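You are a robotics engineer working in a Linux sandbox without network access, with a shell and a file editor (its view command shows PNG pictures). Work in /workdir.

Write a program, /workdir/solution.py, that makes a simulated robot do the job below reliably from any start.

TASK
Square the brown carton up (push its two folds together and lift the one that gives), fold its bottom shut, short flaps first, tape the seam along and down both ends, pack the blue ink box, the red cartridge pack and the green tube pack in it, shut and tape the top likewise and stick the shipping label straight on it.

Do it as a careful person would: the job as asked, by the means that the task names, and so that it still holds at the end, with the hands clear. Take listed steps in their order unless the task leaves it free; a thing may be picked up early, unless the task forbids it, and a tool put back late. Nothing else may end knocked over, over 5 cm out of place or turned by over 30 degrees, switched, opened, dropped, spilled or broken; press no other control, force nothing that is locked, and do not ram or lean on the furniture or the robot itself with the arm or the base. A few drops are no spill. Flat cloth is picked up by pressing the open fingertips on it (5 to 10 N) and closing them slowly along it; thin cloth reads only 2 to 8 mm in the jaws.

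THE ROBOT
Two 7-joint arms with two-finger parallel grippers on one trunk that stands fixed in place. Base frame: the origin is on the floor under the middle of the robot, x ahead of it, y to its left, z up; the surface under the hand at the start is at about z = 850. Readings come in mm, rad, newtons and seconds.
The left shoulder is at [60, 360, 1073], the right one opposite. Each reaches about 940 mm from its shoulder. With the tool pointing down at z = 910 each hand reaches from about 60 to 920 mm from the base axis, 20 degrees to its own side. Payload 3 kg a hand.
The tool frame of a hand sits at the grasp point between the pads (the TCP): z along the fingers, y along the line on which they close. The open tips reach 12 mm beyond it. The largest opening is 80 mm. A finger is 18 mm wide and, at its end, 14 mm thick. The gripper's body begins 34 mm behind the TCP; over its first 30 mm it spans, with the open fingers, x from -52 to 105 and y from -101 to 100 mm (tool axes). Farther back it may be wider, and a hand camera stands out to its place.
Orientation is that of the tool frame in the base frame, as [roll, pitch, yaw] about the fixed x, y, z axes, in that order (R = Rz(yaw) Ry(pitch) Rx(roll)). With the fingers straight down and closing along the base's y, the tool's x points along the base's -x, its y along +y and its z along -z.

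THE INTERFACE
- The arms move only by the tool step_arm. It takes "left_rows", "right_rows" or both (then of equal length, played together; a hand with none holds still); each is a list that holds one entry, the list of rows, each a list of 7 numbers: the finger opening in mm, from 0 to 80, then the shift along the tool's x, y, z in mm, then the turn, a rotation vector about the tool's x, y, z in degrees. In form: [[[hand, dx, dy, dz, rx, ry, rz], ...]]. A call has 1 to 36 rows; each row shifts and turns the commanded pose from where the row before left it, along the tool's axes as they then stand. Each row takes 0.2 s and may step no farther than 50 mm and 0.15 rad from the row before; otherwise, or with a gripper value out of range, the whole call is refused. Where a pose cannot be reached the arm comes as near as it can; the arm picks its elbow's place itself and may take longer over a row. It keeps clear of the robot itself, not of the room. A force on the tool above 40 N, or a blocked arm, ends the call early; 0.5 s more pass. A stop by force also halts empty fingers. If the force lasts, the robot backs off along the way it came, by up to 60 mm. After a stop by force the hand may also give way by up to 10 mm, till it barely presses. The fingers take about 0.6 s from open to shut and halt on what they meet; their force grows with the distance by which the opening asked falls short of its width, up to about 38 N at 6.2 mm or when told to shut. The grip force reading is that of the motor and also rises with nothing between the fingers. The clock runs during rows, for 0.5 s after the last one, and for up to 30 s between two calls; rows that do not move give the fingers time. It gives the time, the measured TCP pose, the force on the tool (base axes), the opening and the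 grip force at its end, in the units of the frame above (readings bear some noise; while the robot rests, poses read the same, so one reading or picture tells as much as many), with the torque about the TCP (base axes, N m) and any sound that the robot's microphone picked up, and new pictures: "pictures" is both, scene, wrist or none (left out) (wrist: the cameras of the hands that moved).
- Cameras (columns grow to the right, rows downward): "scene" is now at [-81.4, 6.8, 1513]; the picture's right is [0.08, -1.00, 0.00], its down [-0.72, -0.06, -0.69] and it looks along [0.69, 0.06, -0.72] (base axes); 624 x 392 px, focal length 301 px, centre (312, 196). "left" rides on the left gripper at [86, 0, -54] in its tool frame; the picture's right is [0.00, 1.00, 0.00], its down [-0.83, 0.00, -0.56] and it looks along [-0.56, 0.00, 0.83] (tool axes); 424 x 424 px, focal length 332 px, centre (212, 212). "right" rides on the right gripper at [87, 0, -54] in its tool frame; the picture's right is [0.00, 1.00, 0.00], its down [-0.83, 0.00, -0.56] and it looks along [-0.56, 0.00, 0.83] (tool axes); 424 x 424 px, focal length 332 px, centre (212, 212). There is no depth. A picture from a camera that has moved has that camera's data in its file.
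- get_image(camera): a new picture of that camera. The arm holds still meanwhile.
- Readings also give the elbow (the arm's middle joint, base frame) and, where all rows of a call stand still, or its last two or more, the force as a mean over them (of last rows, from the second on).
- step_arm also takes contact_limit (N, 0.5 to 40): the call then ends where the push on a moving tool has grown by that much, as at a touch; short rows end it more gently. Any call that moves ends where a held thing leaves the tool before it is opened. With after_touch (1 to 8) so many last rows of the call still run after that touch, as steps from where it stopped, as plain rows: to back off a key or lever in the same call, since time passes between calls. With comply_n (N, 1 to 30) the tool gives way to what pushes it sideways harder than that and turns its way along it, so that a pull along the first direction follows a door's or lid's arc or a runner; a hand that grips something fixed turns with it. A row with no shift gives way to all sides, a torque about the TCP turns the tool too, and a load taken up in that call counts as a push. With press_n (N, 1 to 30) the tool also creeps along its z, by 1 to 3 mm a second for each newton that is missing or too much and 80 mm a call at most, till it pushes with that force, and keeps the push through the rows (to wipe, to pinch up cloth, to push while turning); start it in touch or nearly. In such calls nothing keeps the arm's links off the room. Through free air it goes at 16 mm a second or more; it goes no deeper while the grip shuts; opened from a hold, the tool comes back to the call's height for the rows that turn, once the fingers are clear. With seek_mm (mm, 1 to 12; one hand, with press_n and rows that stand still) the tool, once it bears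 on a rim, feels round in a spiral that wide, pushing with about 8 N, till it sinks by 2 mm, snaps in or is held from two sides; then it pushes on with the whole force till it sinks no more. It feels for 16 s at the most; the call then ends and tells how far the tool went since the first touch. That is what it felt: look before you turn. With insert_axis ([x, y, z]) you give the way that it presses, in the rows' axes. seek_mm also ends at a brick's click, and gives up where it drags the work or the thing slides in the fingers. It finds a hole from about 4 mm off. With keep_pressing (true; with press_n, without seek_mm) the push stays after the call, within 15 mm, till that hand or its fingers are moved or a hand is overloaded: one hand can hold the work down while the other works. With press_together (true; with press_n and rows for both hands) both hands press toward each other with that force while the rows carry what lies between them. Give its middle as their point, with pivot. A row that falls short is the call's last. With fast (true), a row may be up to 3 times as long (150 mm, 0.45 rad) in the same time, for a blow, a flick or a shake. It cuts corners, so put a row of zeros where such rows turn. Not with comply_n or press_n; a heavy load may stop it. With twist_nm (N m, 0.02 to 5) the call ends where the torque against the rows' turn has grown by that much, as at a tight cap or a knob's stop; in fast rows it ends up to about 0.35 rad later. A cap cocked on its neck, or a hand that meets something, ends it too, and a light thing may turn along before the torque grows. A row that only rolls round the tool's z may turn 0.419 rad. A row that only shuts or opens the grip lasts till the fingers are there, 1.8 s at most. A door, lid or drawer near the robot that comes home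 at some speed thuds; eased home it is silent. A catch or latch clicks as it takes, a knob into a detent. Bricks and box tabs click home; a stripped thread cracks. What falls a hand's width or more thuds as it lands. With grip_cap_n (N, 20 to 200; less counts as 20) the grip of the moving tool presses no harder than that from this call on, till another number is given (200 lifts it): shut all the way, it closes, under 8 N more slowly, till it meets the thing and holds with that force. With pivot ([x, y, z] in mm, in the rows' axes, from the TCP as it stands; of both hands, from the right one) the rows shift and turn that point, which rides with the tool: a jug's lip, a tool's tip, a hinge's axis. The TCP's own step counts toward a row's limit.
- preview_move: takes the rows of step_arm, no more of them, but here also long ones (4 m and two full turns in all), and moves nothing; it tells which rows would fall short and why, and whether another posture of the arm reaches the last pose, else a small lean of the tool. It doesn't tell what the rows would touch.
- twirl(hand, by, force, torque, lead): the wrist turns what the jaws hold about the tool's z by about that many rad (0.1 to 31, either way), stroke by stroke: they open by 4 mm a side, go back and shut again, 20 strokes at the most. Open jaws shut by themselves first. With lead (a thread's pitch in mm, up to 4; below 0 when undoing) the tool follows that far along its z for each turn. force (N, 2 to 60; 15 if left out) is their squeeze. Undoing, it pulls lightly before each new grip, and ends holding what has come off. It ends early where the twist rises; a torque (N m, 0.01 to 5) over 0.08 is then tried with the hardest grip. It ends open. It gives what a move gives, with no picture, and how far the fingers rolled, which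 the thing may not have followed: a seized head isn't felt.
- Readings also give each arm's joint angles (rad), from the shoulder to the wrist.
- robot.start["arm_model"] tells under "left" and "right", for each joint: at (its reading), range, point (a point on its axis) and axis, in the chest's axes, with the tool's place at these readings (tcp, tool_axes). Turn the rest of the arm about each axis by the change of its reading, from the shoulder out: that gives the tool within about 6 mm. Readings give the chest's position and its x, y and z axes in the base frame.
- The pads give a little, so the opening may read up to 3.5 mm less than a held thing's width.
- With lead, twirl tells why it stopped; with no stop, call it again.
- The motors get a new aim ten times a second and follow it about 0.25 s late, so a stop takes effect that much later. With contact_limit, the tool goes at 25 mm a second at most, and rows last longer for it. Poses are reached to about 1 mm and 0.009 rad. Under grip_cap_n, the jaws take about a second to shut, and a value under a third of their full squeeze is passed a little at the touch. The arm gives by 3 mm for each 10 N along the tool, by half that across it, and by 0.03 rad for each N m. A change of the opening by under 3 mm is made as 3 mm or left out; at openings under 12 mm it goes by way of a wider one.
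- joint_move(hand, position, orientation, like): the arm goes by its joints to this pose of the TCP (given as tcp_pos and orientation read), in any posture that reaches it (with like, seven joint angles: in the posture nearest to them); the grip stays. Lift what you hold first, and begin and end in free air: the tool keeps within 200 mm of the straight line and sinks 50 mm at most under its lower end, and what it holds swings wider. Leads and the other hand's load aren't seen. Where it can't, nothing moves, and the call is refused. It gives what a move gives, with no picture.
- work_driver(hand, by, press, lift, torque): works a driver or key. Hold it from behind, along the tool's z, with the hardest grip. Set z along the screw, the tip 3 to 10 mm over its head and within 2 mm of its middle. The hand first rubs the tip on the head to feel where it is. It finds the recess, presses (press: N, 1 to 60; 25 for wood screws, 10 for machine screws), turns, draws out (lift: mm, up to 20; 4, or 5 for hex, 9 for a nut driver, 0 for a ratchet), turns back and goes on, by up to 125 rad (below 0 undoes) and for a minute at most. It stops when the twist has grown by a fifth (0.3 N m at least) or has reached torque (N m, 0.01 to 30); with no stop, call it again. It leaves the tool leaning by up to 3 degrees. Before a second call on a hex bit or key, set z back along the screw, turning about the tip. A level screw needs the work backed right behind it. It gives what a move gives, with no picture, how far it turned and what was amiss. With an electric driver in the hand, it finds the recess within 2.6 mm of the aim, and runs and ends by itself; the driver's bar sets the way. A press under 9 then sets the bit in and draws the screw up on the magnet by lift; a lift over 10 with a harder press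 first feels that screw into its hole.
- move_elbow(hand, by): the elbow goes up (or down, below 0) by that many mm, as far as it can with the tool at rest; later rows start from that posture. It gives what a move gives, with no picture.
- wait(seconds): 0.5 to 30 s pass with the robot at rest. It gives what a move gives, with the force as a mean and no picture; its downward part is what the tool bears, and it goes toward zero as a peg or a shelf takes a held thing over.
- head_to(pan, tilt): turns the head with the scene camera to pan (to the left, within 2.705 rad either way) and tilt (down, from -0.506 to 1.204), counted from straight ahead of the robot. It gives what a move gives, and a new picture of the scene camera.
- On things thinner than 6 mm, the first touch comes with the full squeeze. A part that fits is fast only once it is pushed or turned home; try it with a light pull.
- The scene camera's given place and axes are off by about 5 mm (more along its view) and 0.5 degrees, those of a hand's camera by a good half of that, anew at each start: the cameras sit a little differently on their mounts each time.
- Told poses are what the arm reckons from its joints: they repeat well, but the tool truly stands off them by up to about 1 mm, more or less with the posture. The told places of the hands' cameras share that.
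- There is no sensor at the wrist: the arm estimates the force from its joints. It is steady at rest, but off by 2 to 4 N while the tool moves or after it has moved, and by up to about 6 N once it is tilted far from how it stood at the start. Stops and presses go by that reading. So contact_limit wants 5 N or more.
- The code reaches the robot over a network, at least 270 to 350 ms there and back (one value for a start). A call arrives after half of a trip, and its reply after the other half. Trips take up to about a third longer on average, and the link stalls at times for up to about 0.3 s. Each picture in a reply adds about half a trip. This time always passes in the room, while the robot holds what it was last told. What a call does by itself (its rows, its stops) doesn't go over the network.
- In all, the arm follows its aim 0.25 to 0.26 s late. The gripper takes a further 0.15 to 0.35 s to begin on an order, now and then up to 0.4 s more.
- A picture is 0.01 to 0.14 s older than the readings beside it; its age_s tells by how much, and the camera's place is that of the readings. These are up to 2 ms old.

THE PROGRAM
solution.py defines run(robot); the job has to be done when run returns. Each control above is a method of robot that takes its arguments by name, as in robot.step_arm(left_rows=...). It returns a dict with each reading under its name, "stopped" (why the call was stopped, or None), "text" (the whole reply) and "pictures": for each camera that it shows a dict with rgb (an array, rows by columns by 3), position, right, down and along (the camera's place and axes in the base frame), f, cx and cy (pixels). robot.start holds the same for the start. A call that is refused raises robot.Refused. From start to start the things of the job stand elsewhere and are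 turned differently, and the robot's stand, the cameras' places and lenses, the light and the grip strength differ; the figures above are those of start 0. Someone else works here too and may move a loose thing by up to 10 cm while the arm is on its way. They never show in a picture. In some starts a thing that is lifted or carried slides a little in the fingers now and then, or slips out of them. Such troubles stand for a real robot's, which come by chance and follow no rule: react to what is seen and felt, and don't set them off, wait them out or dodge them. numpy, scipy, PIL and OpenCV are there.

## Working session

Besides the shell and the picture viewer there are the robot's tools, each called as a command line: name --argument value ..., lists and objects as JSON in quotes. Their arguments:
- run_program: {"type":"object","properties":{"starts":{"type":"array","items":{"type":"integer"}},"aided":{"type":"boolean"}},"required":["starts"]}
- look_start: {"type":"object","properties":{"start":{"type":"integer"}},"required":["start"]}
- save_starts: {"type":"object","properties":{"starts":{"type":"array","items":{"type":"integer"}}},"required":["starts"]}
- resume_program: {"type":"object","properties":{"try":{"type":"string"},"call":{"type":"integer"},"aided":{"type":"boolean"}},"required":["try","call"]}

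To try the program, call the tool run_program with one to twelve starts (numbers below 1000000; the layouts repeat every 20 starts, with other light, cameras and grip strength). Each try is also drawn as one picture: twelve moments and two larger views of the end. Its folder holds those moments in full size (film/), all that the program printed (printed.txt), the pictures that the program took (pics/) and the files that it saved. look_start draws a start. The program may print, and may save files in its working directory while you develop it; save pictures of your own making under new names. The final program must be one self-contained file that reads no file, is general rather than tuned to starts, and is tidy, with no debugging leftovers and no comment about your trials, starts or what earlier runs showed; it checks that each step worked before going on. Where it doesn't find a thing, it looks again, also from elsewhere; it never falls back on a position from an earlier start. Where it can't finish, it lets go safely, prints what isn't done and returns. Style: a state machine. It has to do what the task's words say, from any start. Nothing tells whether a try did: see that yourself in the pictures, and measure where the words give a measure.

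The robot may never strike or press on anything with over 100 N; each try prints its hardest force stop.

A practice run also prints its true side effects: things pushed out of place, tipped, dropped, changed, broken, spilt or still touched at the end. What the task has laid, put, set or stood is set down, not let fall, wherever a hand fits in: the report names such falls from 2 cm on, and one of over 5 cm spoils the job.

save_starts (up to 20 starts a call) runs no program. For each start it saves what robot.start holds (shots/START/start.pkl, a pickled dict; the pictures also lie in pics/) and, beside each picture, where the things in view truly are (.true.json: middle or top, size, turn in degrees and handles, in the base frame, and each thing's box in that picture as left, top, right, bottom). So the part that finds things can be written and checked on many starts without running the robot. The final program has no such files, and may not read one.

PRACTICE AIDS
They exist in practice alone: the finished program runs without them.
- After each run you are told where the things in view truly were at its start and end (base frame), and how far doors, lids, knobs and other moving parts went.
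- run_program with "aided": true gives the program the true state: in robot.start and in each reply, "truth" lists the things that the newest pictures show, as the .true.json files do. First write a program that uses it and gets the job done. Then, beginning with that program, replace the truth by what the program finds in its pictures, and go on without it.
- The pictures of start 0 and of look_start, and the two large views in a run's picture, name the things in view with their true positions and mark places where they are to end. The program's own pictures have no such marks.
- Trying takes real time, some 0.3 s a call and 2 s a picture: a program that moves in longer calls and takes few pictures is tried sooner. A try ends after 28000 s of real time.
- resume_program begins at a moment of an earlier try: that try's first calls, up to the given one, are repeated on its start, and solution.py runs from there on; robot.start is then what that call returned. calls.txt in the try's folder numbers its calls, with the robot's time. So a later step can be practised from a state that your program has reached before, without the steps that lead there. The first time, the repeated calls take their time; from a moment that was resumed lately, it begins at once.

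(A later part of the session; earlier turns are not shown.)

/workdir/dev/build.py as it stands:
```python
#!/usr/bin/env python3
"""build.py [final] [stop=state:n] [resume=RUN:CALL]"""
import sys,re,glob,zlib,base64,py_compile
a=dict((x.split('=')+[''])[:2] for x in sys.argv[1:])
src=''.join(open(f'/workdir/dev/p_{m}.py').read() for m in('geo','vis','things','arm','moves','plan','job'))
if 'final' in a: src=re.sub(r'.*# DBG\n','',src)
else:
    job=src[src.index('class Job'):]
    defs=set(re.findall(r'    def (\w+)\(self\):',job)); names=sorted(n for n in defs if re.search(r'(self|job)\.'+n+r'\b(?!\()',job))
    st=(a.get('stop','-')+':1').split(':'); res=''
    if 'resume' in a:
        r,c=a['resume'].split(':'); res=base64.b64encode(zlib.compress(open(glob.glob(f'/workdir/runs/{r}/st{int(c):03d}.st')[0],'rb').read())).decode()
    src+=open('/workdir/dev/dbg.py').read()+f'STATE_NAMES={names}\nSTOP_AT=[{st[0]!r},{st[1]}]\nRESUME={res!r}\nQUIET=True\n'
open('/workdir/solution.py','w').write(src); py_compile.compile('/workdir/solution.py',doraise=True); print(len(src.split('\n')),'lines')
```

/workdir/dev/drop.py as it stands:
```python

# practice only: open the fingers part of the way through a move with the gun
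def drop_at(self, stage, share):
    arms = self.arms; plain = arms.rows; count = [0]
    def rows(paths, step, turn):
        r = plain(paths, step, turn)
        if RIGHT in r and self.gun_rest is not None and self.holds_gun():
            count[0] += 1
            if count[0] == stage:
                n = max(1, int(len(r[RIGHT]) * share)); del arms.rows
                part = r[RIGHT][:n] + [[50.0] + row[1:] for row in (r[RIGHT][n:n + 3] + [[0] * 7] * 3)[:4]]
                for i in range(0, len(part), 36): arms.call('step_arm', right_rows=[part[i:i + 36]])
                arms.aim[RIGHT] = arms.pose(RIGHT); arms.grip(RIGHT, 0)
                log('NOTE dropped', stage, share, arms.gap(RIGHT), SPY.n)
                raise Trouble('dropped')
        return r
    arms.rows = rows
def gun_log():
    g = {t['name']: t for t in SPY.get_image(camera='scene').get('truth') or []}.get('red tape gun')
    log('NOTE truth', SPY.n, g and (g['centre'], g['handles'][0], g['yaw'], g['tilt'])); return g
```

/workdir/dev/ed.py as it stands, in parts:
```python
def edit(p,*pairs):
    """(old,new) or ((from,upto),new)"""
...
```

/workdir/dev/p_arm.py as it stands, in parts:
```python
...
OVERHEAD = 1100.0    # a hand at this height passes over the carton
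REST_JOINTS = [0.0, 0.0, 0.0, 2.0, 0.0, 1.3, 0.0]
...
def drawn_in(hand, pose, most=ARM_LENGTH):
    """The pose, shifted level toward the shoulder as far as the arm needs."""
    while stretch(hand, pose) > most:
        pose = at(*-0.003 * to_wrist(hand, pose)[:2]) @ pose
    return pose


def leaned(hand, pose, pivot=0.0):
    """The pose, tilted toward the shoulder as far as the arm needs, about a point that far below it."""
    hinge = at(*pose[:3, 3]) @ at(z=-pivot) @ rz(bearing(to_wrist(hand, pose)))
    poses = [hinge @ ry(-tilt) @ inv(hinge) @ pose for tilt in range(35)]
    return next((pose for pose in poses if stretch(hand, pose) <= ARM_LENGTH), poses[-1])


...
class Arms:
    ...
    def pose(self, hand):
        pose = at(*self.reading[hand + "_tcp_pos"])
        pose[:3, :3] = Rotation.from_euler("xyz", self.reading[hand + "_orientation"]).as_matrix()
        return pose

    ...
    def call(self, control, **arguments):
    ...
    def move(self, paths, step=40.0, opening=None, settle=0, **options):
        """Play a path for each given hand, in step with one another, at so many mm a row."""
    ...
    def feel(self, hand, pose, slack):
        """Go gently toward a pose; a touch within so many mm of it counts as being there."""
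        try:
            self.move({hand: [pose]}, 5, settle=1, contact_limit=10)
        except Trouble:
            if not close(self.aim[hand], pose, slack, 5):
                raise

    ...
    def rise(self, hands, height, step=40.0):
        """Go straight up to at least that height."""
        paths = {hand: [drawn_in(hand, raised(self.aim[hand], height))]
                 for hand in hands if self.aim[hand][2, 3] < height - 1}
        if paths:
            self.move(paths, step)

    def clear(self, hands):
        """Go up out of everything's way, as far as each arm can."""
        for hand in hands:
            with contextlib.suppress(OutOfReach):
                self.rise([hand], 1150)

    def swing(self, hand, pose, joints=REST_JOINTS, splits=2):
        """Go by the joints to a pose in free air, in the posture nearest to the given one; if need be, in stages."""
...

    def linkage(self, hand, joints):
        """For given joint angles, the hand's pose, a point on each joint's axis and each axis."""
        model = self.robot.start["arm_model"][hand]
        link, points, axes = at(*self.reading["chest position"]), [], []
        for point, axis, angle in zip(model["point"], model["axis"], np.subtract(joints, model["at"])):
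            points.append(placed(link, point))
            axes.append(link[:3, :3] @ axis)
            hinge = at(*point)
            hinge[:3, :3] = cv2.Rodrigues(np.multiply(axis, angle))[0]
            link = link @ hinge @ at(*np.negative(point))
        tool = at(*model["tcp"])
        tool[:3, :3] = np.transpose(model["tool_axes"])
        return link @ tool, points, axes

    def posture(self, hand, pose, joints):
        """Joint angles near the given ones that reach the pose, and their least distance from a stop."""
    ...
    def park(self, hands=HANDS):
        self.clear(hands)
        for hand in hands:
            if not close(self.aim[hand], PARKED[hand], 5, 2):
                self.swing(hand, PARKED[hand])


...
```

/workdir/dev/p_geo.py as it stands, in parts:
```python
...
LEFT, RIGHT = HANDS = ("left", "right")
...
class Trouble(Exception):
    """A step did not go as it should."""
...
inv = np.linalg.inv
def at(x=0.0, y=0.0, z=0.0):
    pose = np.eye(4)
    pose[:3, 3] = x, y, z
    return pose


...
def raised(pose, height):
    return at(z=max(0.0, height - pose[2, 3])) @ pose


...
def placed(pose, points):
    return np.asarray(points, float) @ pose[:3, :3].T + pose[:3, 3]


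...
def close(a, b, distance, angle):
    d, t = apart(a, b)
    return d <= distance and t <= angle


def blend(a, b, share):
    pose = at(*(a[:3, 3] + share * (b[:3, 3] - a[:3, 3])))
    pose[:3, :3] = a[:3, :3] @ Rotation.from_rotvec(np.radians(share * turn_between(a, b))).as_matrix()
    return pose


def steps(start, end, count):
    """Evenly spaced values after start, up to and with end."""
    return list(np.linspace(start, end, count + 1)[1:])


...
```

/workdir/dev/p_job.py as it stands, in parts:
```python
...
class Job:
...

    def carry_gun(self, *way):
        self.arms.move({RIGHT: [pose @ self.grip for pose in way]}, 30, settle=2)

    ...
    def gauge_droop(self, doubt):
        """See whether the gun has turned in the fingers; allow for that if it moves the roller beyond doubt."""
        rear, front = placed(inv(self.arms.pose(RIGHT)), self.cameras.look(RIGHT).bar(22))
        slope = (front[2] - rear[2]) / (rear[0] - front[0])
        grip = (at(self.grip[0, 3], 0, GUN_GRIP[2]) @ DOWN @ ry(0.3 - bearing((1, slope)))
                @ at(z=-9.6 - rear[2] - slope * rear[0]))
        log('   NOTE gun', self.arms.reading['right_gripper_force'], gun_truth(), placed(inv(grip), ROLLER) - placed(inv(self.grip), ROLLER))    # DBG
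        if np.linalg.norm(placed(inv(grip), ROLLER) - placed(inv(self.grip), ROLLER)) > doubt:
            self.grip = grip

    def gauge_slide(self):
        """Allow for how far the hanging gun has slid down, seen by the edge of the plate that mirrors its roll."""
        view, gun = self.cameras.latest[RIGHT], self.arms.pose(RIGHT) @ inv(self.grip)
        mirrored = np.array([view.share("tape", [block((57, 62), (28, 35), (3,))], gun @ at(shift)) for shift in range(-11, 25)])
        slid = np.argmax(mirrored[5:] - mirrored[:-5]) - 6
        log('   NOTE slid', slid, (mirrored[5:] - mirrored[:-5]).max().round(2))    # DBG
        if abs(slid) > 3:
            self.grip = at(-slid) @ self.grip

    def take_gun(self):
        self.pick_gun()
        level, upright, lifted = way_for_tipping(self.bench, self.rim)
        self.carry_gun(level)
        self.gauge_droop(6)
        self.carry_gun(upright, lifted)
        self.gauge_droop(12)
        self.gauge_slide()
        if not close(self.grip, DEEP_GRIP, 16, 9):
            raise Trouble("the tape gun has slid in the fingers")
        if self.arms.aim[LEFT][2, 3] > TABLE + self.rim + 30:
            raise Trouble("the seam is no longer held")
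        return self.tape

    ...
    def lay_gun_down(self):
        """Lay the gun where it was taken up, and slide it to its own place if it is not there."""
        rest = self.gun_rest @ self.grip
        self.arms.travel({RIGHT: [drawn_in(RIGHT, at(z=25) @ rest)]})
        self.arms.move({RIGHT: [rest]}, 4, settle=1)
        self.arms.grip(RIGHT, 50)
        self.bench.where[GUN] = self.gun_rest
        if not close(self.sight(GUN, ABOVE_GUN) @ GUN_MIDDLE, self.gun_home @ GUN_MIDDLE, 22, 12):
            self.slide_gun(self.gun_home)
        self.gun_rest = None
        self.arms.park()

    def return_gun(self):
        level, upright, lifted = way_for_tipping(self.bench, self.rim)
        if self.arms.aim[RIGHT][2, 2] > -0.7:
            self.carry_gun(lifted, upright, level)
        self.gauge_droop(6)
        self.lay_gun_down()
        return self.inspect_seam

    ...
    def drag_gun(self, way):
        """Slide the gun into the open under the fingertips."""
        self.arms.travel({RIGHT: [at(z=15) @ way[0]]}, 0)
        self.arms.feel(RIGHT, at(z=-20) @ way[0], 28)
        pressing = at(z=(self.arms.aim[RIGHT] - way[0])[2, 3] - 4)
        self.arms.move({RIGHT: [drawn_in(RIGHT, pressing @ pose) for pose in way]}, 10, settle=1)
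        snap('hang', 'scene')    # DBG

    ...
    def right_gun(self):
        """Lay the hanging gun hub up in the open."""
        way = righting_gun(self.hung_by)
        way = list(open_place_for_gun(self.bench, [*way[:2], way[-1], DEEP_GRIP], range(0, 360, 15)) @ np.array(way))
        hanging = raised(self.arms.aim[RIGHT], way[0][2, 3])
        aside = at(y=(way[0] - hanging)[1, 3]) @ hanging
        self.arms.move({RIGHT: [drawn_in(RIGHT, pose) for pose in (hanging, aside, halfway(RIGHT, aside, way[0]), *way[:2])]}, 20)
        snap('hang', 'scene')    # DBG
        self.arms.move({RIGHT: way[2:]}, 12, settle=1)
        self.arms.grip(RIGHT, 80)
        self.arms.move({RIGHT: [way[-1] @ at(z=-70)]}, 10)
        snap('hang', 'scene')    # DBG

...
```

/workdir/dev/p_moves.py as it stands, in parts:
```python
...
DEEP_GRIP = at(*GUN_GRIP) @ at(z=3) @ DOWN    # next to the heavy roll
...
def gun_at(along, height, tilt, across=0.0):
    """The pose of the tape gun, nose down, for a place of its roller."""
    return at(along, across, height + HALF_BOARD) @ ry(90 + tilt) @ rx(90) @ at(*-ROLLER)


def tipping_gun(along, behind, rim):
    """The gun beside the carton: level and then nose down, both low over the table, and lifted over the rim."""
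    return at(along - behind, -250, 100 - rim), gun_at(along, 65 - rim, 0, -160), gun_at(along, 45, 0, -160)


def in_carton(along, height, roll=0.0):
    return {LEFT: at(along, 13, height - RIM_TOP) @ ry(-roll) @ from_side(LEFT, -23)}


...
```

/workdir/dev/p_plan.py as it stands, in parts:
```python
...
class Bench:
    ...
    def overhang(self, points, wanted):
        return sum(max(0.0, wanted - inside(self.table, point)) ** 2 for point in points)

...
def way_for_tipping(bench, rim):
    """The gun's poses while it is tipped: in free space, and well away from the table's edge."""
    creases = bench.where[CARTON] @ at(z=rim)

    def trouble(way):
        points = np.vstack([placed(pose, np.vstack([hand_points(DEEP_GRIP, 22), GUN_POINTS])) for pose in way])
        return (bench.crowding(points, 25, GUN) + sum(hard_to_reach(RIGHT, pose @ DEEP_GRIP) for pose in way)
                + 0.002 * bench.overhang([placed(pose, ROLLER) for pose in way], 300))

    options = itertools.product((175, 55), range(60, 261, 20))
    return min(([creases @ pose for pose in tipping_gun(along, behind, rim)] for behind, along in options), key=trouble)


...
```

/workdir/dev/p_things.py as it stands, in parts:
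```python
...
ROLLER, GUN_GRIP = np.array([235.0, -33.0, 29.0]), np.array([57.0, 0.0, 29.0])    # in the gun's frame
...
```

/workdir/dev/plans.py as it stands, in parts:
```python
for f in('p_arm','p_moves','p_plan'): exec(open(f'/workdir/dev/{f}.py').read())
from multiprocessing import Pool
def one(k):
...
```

```bash
cd /workdir && cat > /tmp/ed1.py <<'EOF'
import sys; sys.path.insert(0,'/workdir/dev'); from ed import edit
edit('p_arm.py',
 (('    def clear(','    def linkage'),
'''    def swing(self, hand, pose, joints=REST_JOINTS, tries=4):
        """Go by the joints to a pose in free air, in the posture nearest to the given one.

        Where the robot finds no way, the hand is led a part of it first.
        """
        try:
            reply = self.call("joint_move", hand=hand, position=pose[:3, 3].tolist(), like=list(map(float, joints)),
                              orientation=Rotation.from_matrix(pose[:3, :3]).as_euler("xyz").tolist())
        except Trouble:
            if tries == 1:
                raise
            way = steps(self.reading[hand + "_joint angles"], self.posture(hand, pose, joints)[0], 3 * tries)[:3]
            with contextlib.suppress(OutOfReach):
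                self.move({hand: [raised(self.linkage(hand, posture)[0], OVERHEAD) for posture in way]}, 25)
            self.swing(hand, pose, joints, tries - 1)
            return
        self.aim[hand] = self.pose(hand)
        if reply["stopped"]:
            raise Trouble(reply["stopped"])

'''),
 ('''        self.clear(hands)
''','''        for hand in hands:
            with contextlib.suppress(OutOfReach):
                self.rise([hand], 1150)
'''))
edit('p_moves.py',
 (('def tipping_gun','def in_carton'),
'''def tipping_gun(along, ahead, rim):
    """The gun beside the carton: level, tipped nose down about its roller low over the table, and lifted over the rim."""
    level, upright = at(along + ahead, -280, 129 - rim), gun_at(along, 118 - rim, 0, -220) @ at(*ROLLER)
    return [blend(level, upright, share) @ at(*-ROLLER) for share in np.linspace(0, 1, 5)] + [gun_at(along, 45, 0, -190)]


'''))
edit('p_plan.py',
 ('''product((175, 55), range(60, 261, 20))''','''product((60, 180), range(60, 261, 20))'''),
 ('''tipping_gun(along, behind, rim)] for behind, along''','''tipping_gun(along, ahead, rim)] for ahead, along'''),
 ('''+ 0.002 * bench.overhang([placed(pose, ROLLER)''','''+ 0.001 * bench.overhang([placed(pose, ROLLER)'''))
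edit('p_job.py',
 ('''        if np.linalg.norm(placed(inv(grip), ROLLER)''','''        if not close(grip, DEEP_GRIP, 16, 9):
            raise Trouble("the tape gun has turned in the fingers")
        if np.linalg.norm(placed(inv(grip), ROLLER)'''),
 ('''        if abs(slid) > 3:
''','''        if abs(slid) > 16:
            raise Trouble("the tape gun has slid in the fingers")
        if abs(slid) > 3:
'''),
 ('''        level, upright, lifted = way_for_tipping(self.bench, self.rim)
        self.carry_gun(level)
        self.gauge_droop(6)
        self.carry_gun(upright, lifted)
''','''        level, *tipping = way_for_tipping(self.bench, self.rim)
        self.carry_gun([level])
        self.gauge_droop(6)
        self.carry_gun(tipping)
'''),
 ('''        if not close(self.grip, DEEP_GRIP, 16, 9):
            raise Trouble("the tape gun has slid in the fingers")
''',''),
 ('def carry_gun(self, *way)','def carry_gun(self, way)'),
 ('''        level, upright, lifted = way_for_tipping(self.bench, self.rim)
        if self.arms.aim[RIGHT][2, 2] > -0.7:
            self.carry_gun(lifted, upright, level)
        self.gauge_droop(6)
''','''        if self.arms.aim[RIGHT][2, 2] > -0.7:
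            self.carry_gun(way_for_tipping(self.bench, self.rim)[::-1])
'''),
 ('''        self.arms.move({RIGHT: [rest]}, 4, settle=1)
''','''        self.arms.feel(RIGHT, rest, 25)
'''),
 ('''        rest = self.gun_rest @ self.grip
''','''        rest = leaned(RIGHT, self.gun_rest @ self.grip)
'''),
 ('at(z=-20) @ way[0], 28)','at(z=-20) @ way[0], 45)'),('[at(z=15) @ way[0]]','[at(z=25) @ way[0]]'),
 ('[*way[:2], way[-1], DEEP_GRIP]','[*way, DEEP_GRIP]'),
 ('''        self.arms.move({RIGHT: way[2:]}, 12, settle=1)
''','''        self.arms.move({RIGHT: [drawn_in(RIGHT, pose) for pose in way[2:]]}, 12, settle=1)
'''),
 ('''        self.arms.move({RIGHT: [way[-1] @ at(z=-70)]}, 10)
''','''        self.arms.move({RIGHT: [drawn_in(RIGHT, self.arms.aim[RIGHT] @ at(z=-70))]}, 10)
'''))
EOF
python3 /tmp/ed1.py; dev/py.sh /workdir/dev/plans.py | grep -E '^(0|4|15|16|17|3) '; dev/build.py resume=079_start56:391; grep open_place runs/079_start53/log.txt; grep -E '#32[5-8] [mq] r' runs/079_start53/log.txt
```

```text
0 7 tb[570 0 -8] al335 edge[177, 161] cr0 st[605, 647, 667, 652, 604, 625] cp0 tt[570 10 -8] al335 edge[184, 168] cr0 st[606, 647, 667, 651, 603, 608] cp0
3 7 tb[560 10 -8] al165 edge[358, 345] cr0 st[413, 482, 525, 534, 513, 537] cp0 tt[560 0 -10] al185 edge[354, 355] cr0 st[420, 489, 531, 541, 520, 526] cp0
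4 7 tb[560 10 -8] al335 edge[178, 163] cr0 st[596, 638, 657, 641, 593, 614] cp0 tt[570 -10 -10] al335 edge[154, 141] cr0 st[593, 635, 655, 639, 591, 596] cp0
15 7 tb[520 10 -12] al125 edge[349, 350] cr0 st[329, 393, 427, 430, 405, 435] cp0 tt[520 100 0] al105 edge[306, 321] cr0 st[385, 450, 489, 494, 471, 479] cp0
16 7 tb[480 60 -4] al125 edge[330, 344] cr0 st[338, 403, 440, 445, 421, 450] cp0 tt[460 110 0] al125 edge[330, 345] cr0 st[357, 420, 455, 458, 432, 442] cp0
17 7 tb[530 40 -8] al105 edge[345, 358] cr0 st[344, 408, 443, 447, 421, 451] cp0 tt[500 80 -4] al105 edge[355, 354] cr0 st[347, 410, 444, 446, 421, 431] cp0
1784 lines
  #325 m r[ 767.8 -216.8 1190.7] F[-1.8  1.6 -5.7] g22.0
  #325 q r[0.08, 0.65, 0.24, 0.84, -0.14, 1.64, -0.2]
  #326 m r[ 562.4 -280.9 1176.5] F[ 0.6  0.9 -4.2] g22.0
  #326 q r[-0.04, 0.42, 0.2, 1.23, 0.06, 2.27, 0.2]
  #328 m r[ 654.8 -280.9 1084.6] F[ 2.6 -0.3  2.2] g22.0
  #328 q r[0.04, 1.02, 0.18, 0.46, -0.0, 2.46, 0.2]
```

resume_program --try "079_start56" --call 391 --aided true

```text
start 56: the program ran to its end; ended at 1152 s after 95 calls; force stops 2, the hardest at 40 N; side effects: none; picture: runs/080_start56/film.png
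truly, at the start (base frame, mm): blue ink box middle [495.0, 309.0, 872.0], turned -2.0 degrees; brown carton inside top [306.0, 47.0, 928.0], turned -75.0 degrees; red cartridge pack middle [590.0, 172.0, 867.0], turned 165.0 degrees; green tube pack middle [642.0, 327.0, 863.0], turned 53.0 degrees; shipping label middle [420.0, -525.0, 925.0], turned -112.0 degrees; carton leaflet middle [779.0, -44.0, 983.0], turned -95.0 degrees; red tape gun middle [465.0, -322.0, 879.0], turned 4.0 degrees; brown carton back top flap middle [479.0, -60.0, 861.0], turned to 0.0 degrees (shut 90.0, open 0.0); brown carton left top flap middle [426.0, 117.0, 858.0], turned to 0.0 degrees (shut 90.0, open 0.0); brown carton front top flap middle [440.0, 84.0, 852.0], turned to 0.0 degrees (shut 90.0, open 0.0); brown carton back wall middle [391.0, -84.0, 861.0], turned to 178.0 degrees (shut 90.0, open 0.0); brown carton left wall middle [342.0, 94.0, 858.0], turned to 2.0 degrees (shut 90.0, open 0.0)
truly, at the end (base frame, mm): brown carton middle [479.0, 166.0, 881.0], turned 170.0 degrees; blue ink box middle [495.0, 308.0, 872.0], turned -3.0 degrees; brown carton inside top [479.0, 200.0, 964.0], turned 170.0 degrees; red cartridge pack middle [590.0, 172.0, 867.0], turned 165.0 degrees; green tube pack middle [642.0, 327.0, 863.0], turned 53.0 degrees; shipping label middle [446.0, -490.0, 1160.0], turned -58.0 degrees; brown carton back bottom flap middle [349.0, 272.0, 937.0], turned to 0.6 degrees (shut 90.0, open 0.0); label feeder middle [444.0, -534.0, 887.0], turned -112.0 degrees; brown carton right bottom flap middle [313.0, 280.0, 906.0], turned to -0.1 degrees (shut 90.0, open 0.0); brown carton left bottom flap middle [529.0, 240.0, 927.0], turned to -0.3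 degrees (shut 90.0, open 0.0); brown carton front bottom flap middle [494.0, 255.0, 897.0], turned to 0.9 degrees (shut 90.0, open 0.0); red tape gun middle [450.0, -267.0, 879.0], turned 3.0 degrees; brown carton back wall middle [335.0, 183.0, 922.0], turned to 160.7 degrees (shut 90.0, open 0.0); brown carton right wall middle [298.0, 195.0, 891.0], turned to 19.3 degrees (shut 90.0, open 0.0); brown carton left wall middle [515.0, 155.0, 912.0], turned to 19.3 degrees (shut 90.0, open 0.0)
truly, parts that move: brown carton back top flap turns from 90 (shut) to 0 (open) degrees: 0 at the start, 0 to 0.2 on the way, 0.1 at the end; brown carton left top flap turns from 90 (shut) to 0 (open) degrees: 0 at the start, -0.2 to 0.6 on the way, -0.2 at the end; brown carton front top flap turns from 90 (shut) to 0 (open) degrees: 0 at the start, 0 to 1.5 on the way, 0.8 at the end; brown carton back wall turns from 90 (shut) to 0 (open) degrees: 178 at the start, 53.2 to 178 on the way, 160.7 at the end; brown carton left wall turns from 90 (shut) to 0 (open) degrees: 2 at the start, 2 to 126.8 on the way, 19.3 at the end; brown carton left bottom flap turns from 90 (shut) to 0 (open) degrees: 0 at the start, -3.1 to 1.6 on the way, -0.3 at the end; brown carton front bottom flap turns from 90 (shut) to 0 (open) degrees: 0 at the start, -1.2 to 4 on the way, 0.9 at the end; brown carton back bottom flap turns from 90 (shut) to 0 (open) degrees: 0 at the start, 0 to 0.7 on the way, 0.6 at the end
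Could not yet stick the label on: the label is not in its place.
Could not yet stick the label on: not found: shipping label.
Could not yet stick the label on: the label is not in its place.
Could not yet stick the label on: stopped in row 7 (right hand): the force on the tool passed its limit at 40 N (the readings are from after the stop); the commanded pose is now the measured one.
Could not yet stick the label on: the label is not in its place.
Could not yet stick the label on: stopped in row 28 (right hand): the force on the tool passed its limit at 40 N (the readings are from after the stop); the commanded pose is now the measured one.
Could not yet stick the label on: the label is not in its place.
Not done: stick the label on.
```

```bash
cd /workdir && cat runs/080*/log.txt | grep -E '^[A-Z]| q r| m r| T ' | cut -c1-130 | sed 's/  */ /g; s/ F\[.*//' | awk '/ m r/{printf "%s", $0; next} {print}' | head -10
```

```text
STICK_LABEL #391 t942
 #392 m r[ 531.3 -441.6 1187.3] #392 q r[0.44, -0.63, -0.41, 2.6, 1.52, -0.06, -1.48]
 #393 m r[ 569.3 -231. 1241.8] #393 q r[0.53, -0.49, -0.2, 2.49, 0.78, 0.16, -2.11]
 #394 m r[ 413.7 86.9 1161.5] #394 q r[0.9, -0.24, 0.04, 2.32, -0.92, 0.51, -3.18]
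 #396 m r[ 433.6 86.7 1092.8] #396 q r[0.83, -0.11, 0.04, 2.33, -1.14, 0.39, -2.98]
 #397 m r[ 454. 87.2 1053.5] #397 q r[0.8, -0.0, 0.03, 2.29, -1.31, 0.34, -2.84]
 #398 m r[423. 86.6 983.7] #398 q r[0.82, 0.08, 0.06, 2.33, -1.61, 0.36, -2.48]
 #401 m r[429.1 86.6 989.4] #401 q r[0.81, 0.08, 0.05, 2.32, -1.59, 0.36, -2.51]
 #402 m r[ 384. 71.7 1027. ] #402 q r[0.84, -0.11, 0.09, 2.46, -1.42, 0.39, -2.63]
 #405 m r[ 383.9 71.2 1150.8] #405 q r[0.92, -0.31, 0.05, 2.41, -0.93, 0.52, -3.15]
```

```bash
cd /workdir; wc -l dev/p_*.py; cat dev/build.py; cat dev/b.sh dev/ds.sh dev/sum.sh dev/lg.sh; ls runs | tail -20
```

```text
  234 dev/p_arm.py
  139 dev/p_geo.py
  631 dev/p_job.py
  139 dev/p_moves.py
  239 dev/p_plan.py
   71 dev/p_things.py
  218 dev/p_vis.py
 1671 total
#!/usr/bin/env python3
"""build.py [final] [stop=state:n] [resume=RUN:CALL]"""
import sys,re,glob,zlib,base64,py_compile
a=dict((x.split('=')+[''])[:2] for x in sys.argv[1:])
src=''.join(open(f'/workdir/dev/p_{m}.py').read() for m in('geo','vis','things','arm','moves','plan','job'))
if 'final' in a: src=re.sub(r'.*# DBG\n','',src)
else:
    job=src[src.index('class Job'):]
    defs=set(re.findall(r'    def (\w+)\(self\):',job)); names=sorted(n for n in defs if re.search(r'(self|job)\.'+n+r'\b(?!\()',job))
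    st=(a.get('stop','-')+':1').split(':'); res=''
    if 'resume' in a:
        r,c=a['resume'].split(':'); res=base64.b64encode(zlib.compress(open(glob.glob(f'/workdir/runs/{r}/st{int(c):03d}.st')[0],'rb').read())).decode()
    src+=open('/workdir/dev/dbg.py').read()+f'STATE_NAMES={names}\nSTOP_AT=[{st[0]!r},{st[1]}]\nRESUME={res!r}\nQUIET=True\n'
open('/workdir/solution.py','w').write(src); py_compile.compile('/workdir/solution.py',doraise=True); print(len(src.split('\n')),'lines')
#!/bin/bash
# dev build with N setbacks allowed
cd /workdir; n=$1; shift; dev/build.py "$@"; sed -i "s/SETBACKS_BORNE = [0-9]*/SETBACKS_BORNE = $n/" solution.py
#!/bin/bash
# ds.sh "{layout:(top,state,stage,share),...}" [build args]
cd /workdir; p=$1; shift; dev/build.py "$@"; cat dev/drop.py dev/drops.py >> solution.py; echo "PLANS = $p" >> solution.py
echo "print('KEYS =',{k:[float(x) for n in ('blue','red','label') for x in L[k].get(n,(0,0))[:2]] for k in range(20)})" > /tmp/k.py; dev/py.sh /tmp/k.py >> solution.py; python3 -m py_compile solution.py
#!/bin/bash
# short summary of a sweep
/workdir/dev/lg.sh "${1:--}" 'TROUBLE|AGAIN the seam|^END|MISSED|NOTE|Error|File| T ' | grep -v -E 'heard: (rip|snap|, )+$|stops so far' | cut -c1-${2:-170}
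#!/bin/bash
# lg.sh [run-glob|-] [grep -E pattern]  (default: latest run number, all starts, no move lines)
cd /workdir/runs; g=$1; if [ -z "$g" -o "$g" = "-" ]; then g="$(ls | sort | tail -1 | cut -c1-3)_*"; fi
for d in $(ls -dv $g); do echo "== $d"; if [ -n "$2" ]; then grep -E "$2" $d/log.txt; else grep -v -E '#[0-9]+ [mq] ' $d/log.txt; fi | sed 's/  */ /g; s/\[ /[/g; s/ \]/]/g; s/\. /  /g; s/  */ /g'; done
071_start59
072_start43
073_start59
074_start48
075_start57
076_start57
077_start57
078_start40
078_start41
078_start44
078_start45
078_start46
078_start58
079_start40
079_start41
079_start44
079_start53
079_start55
079_start56
080_start56
```

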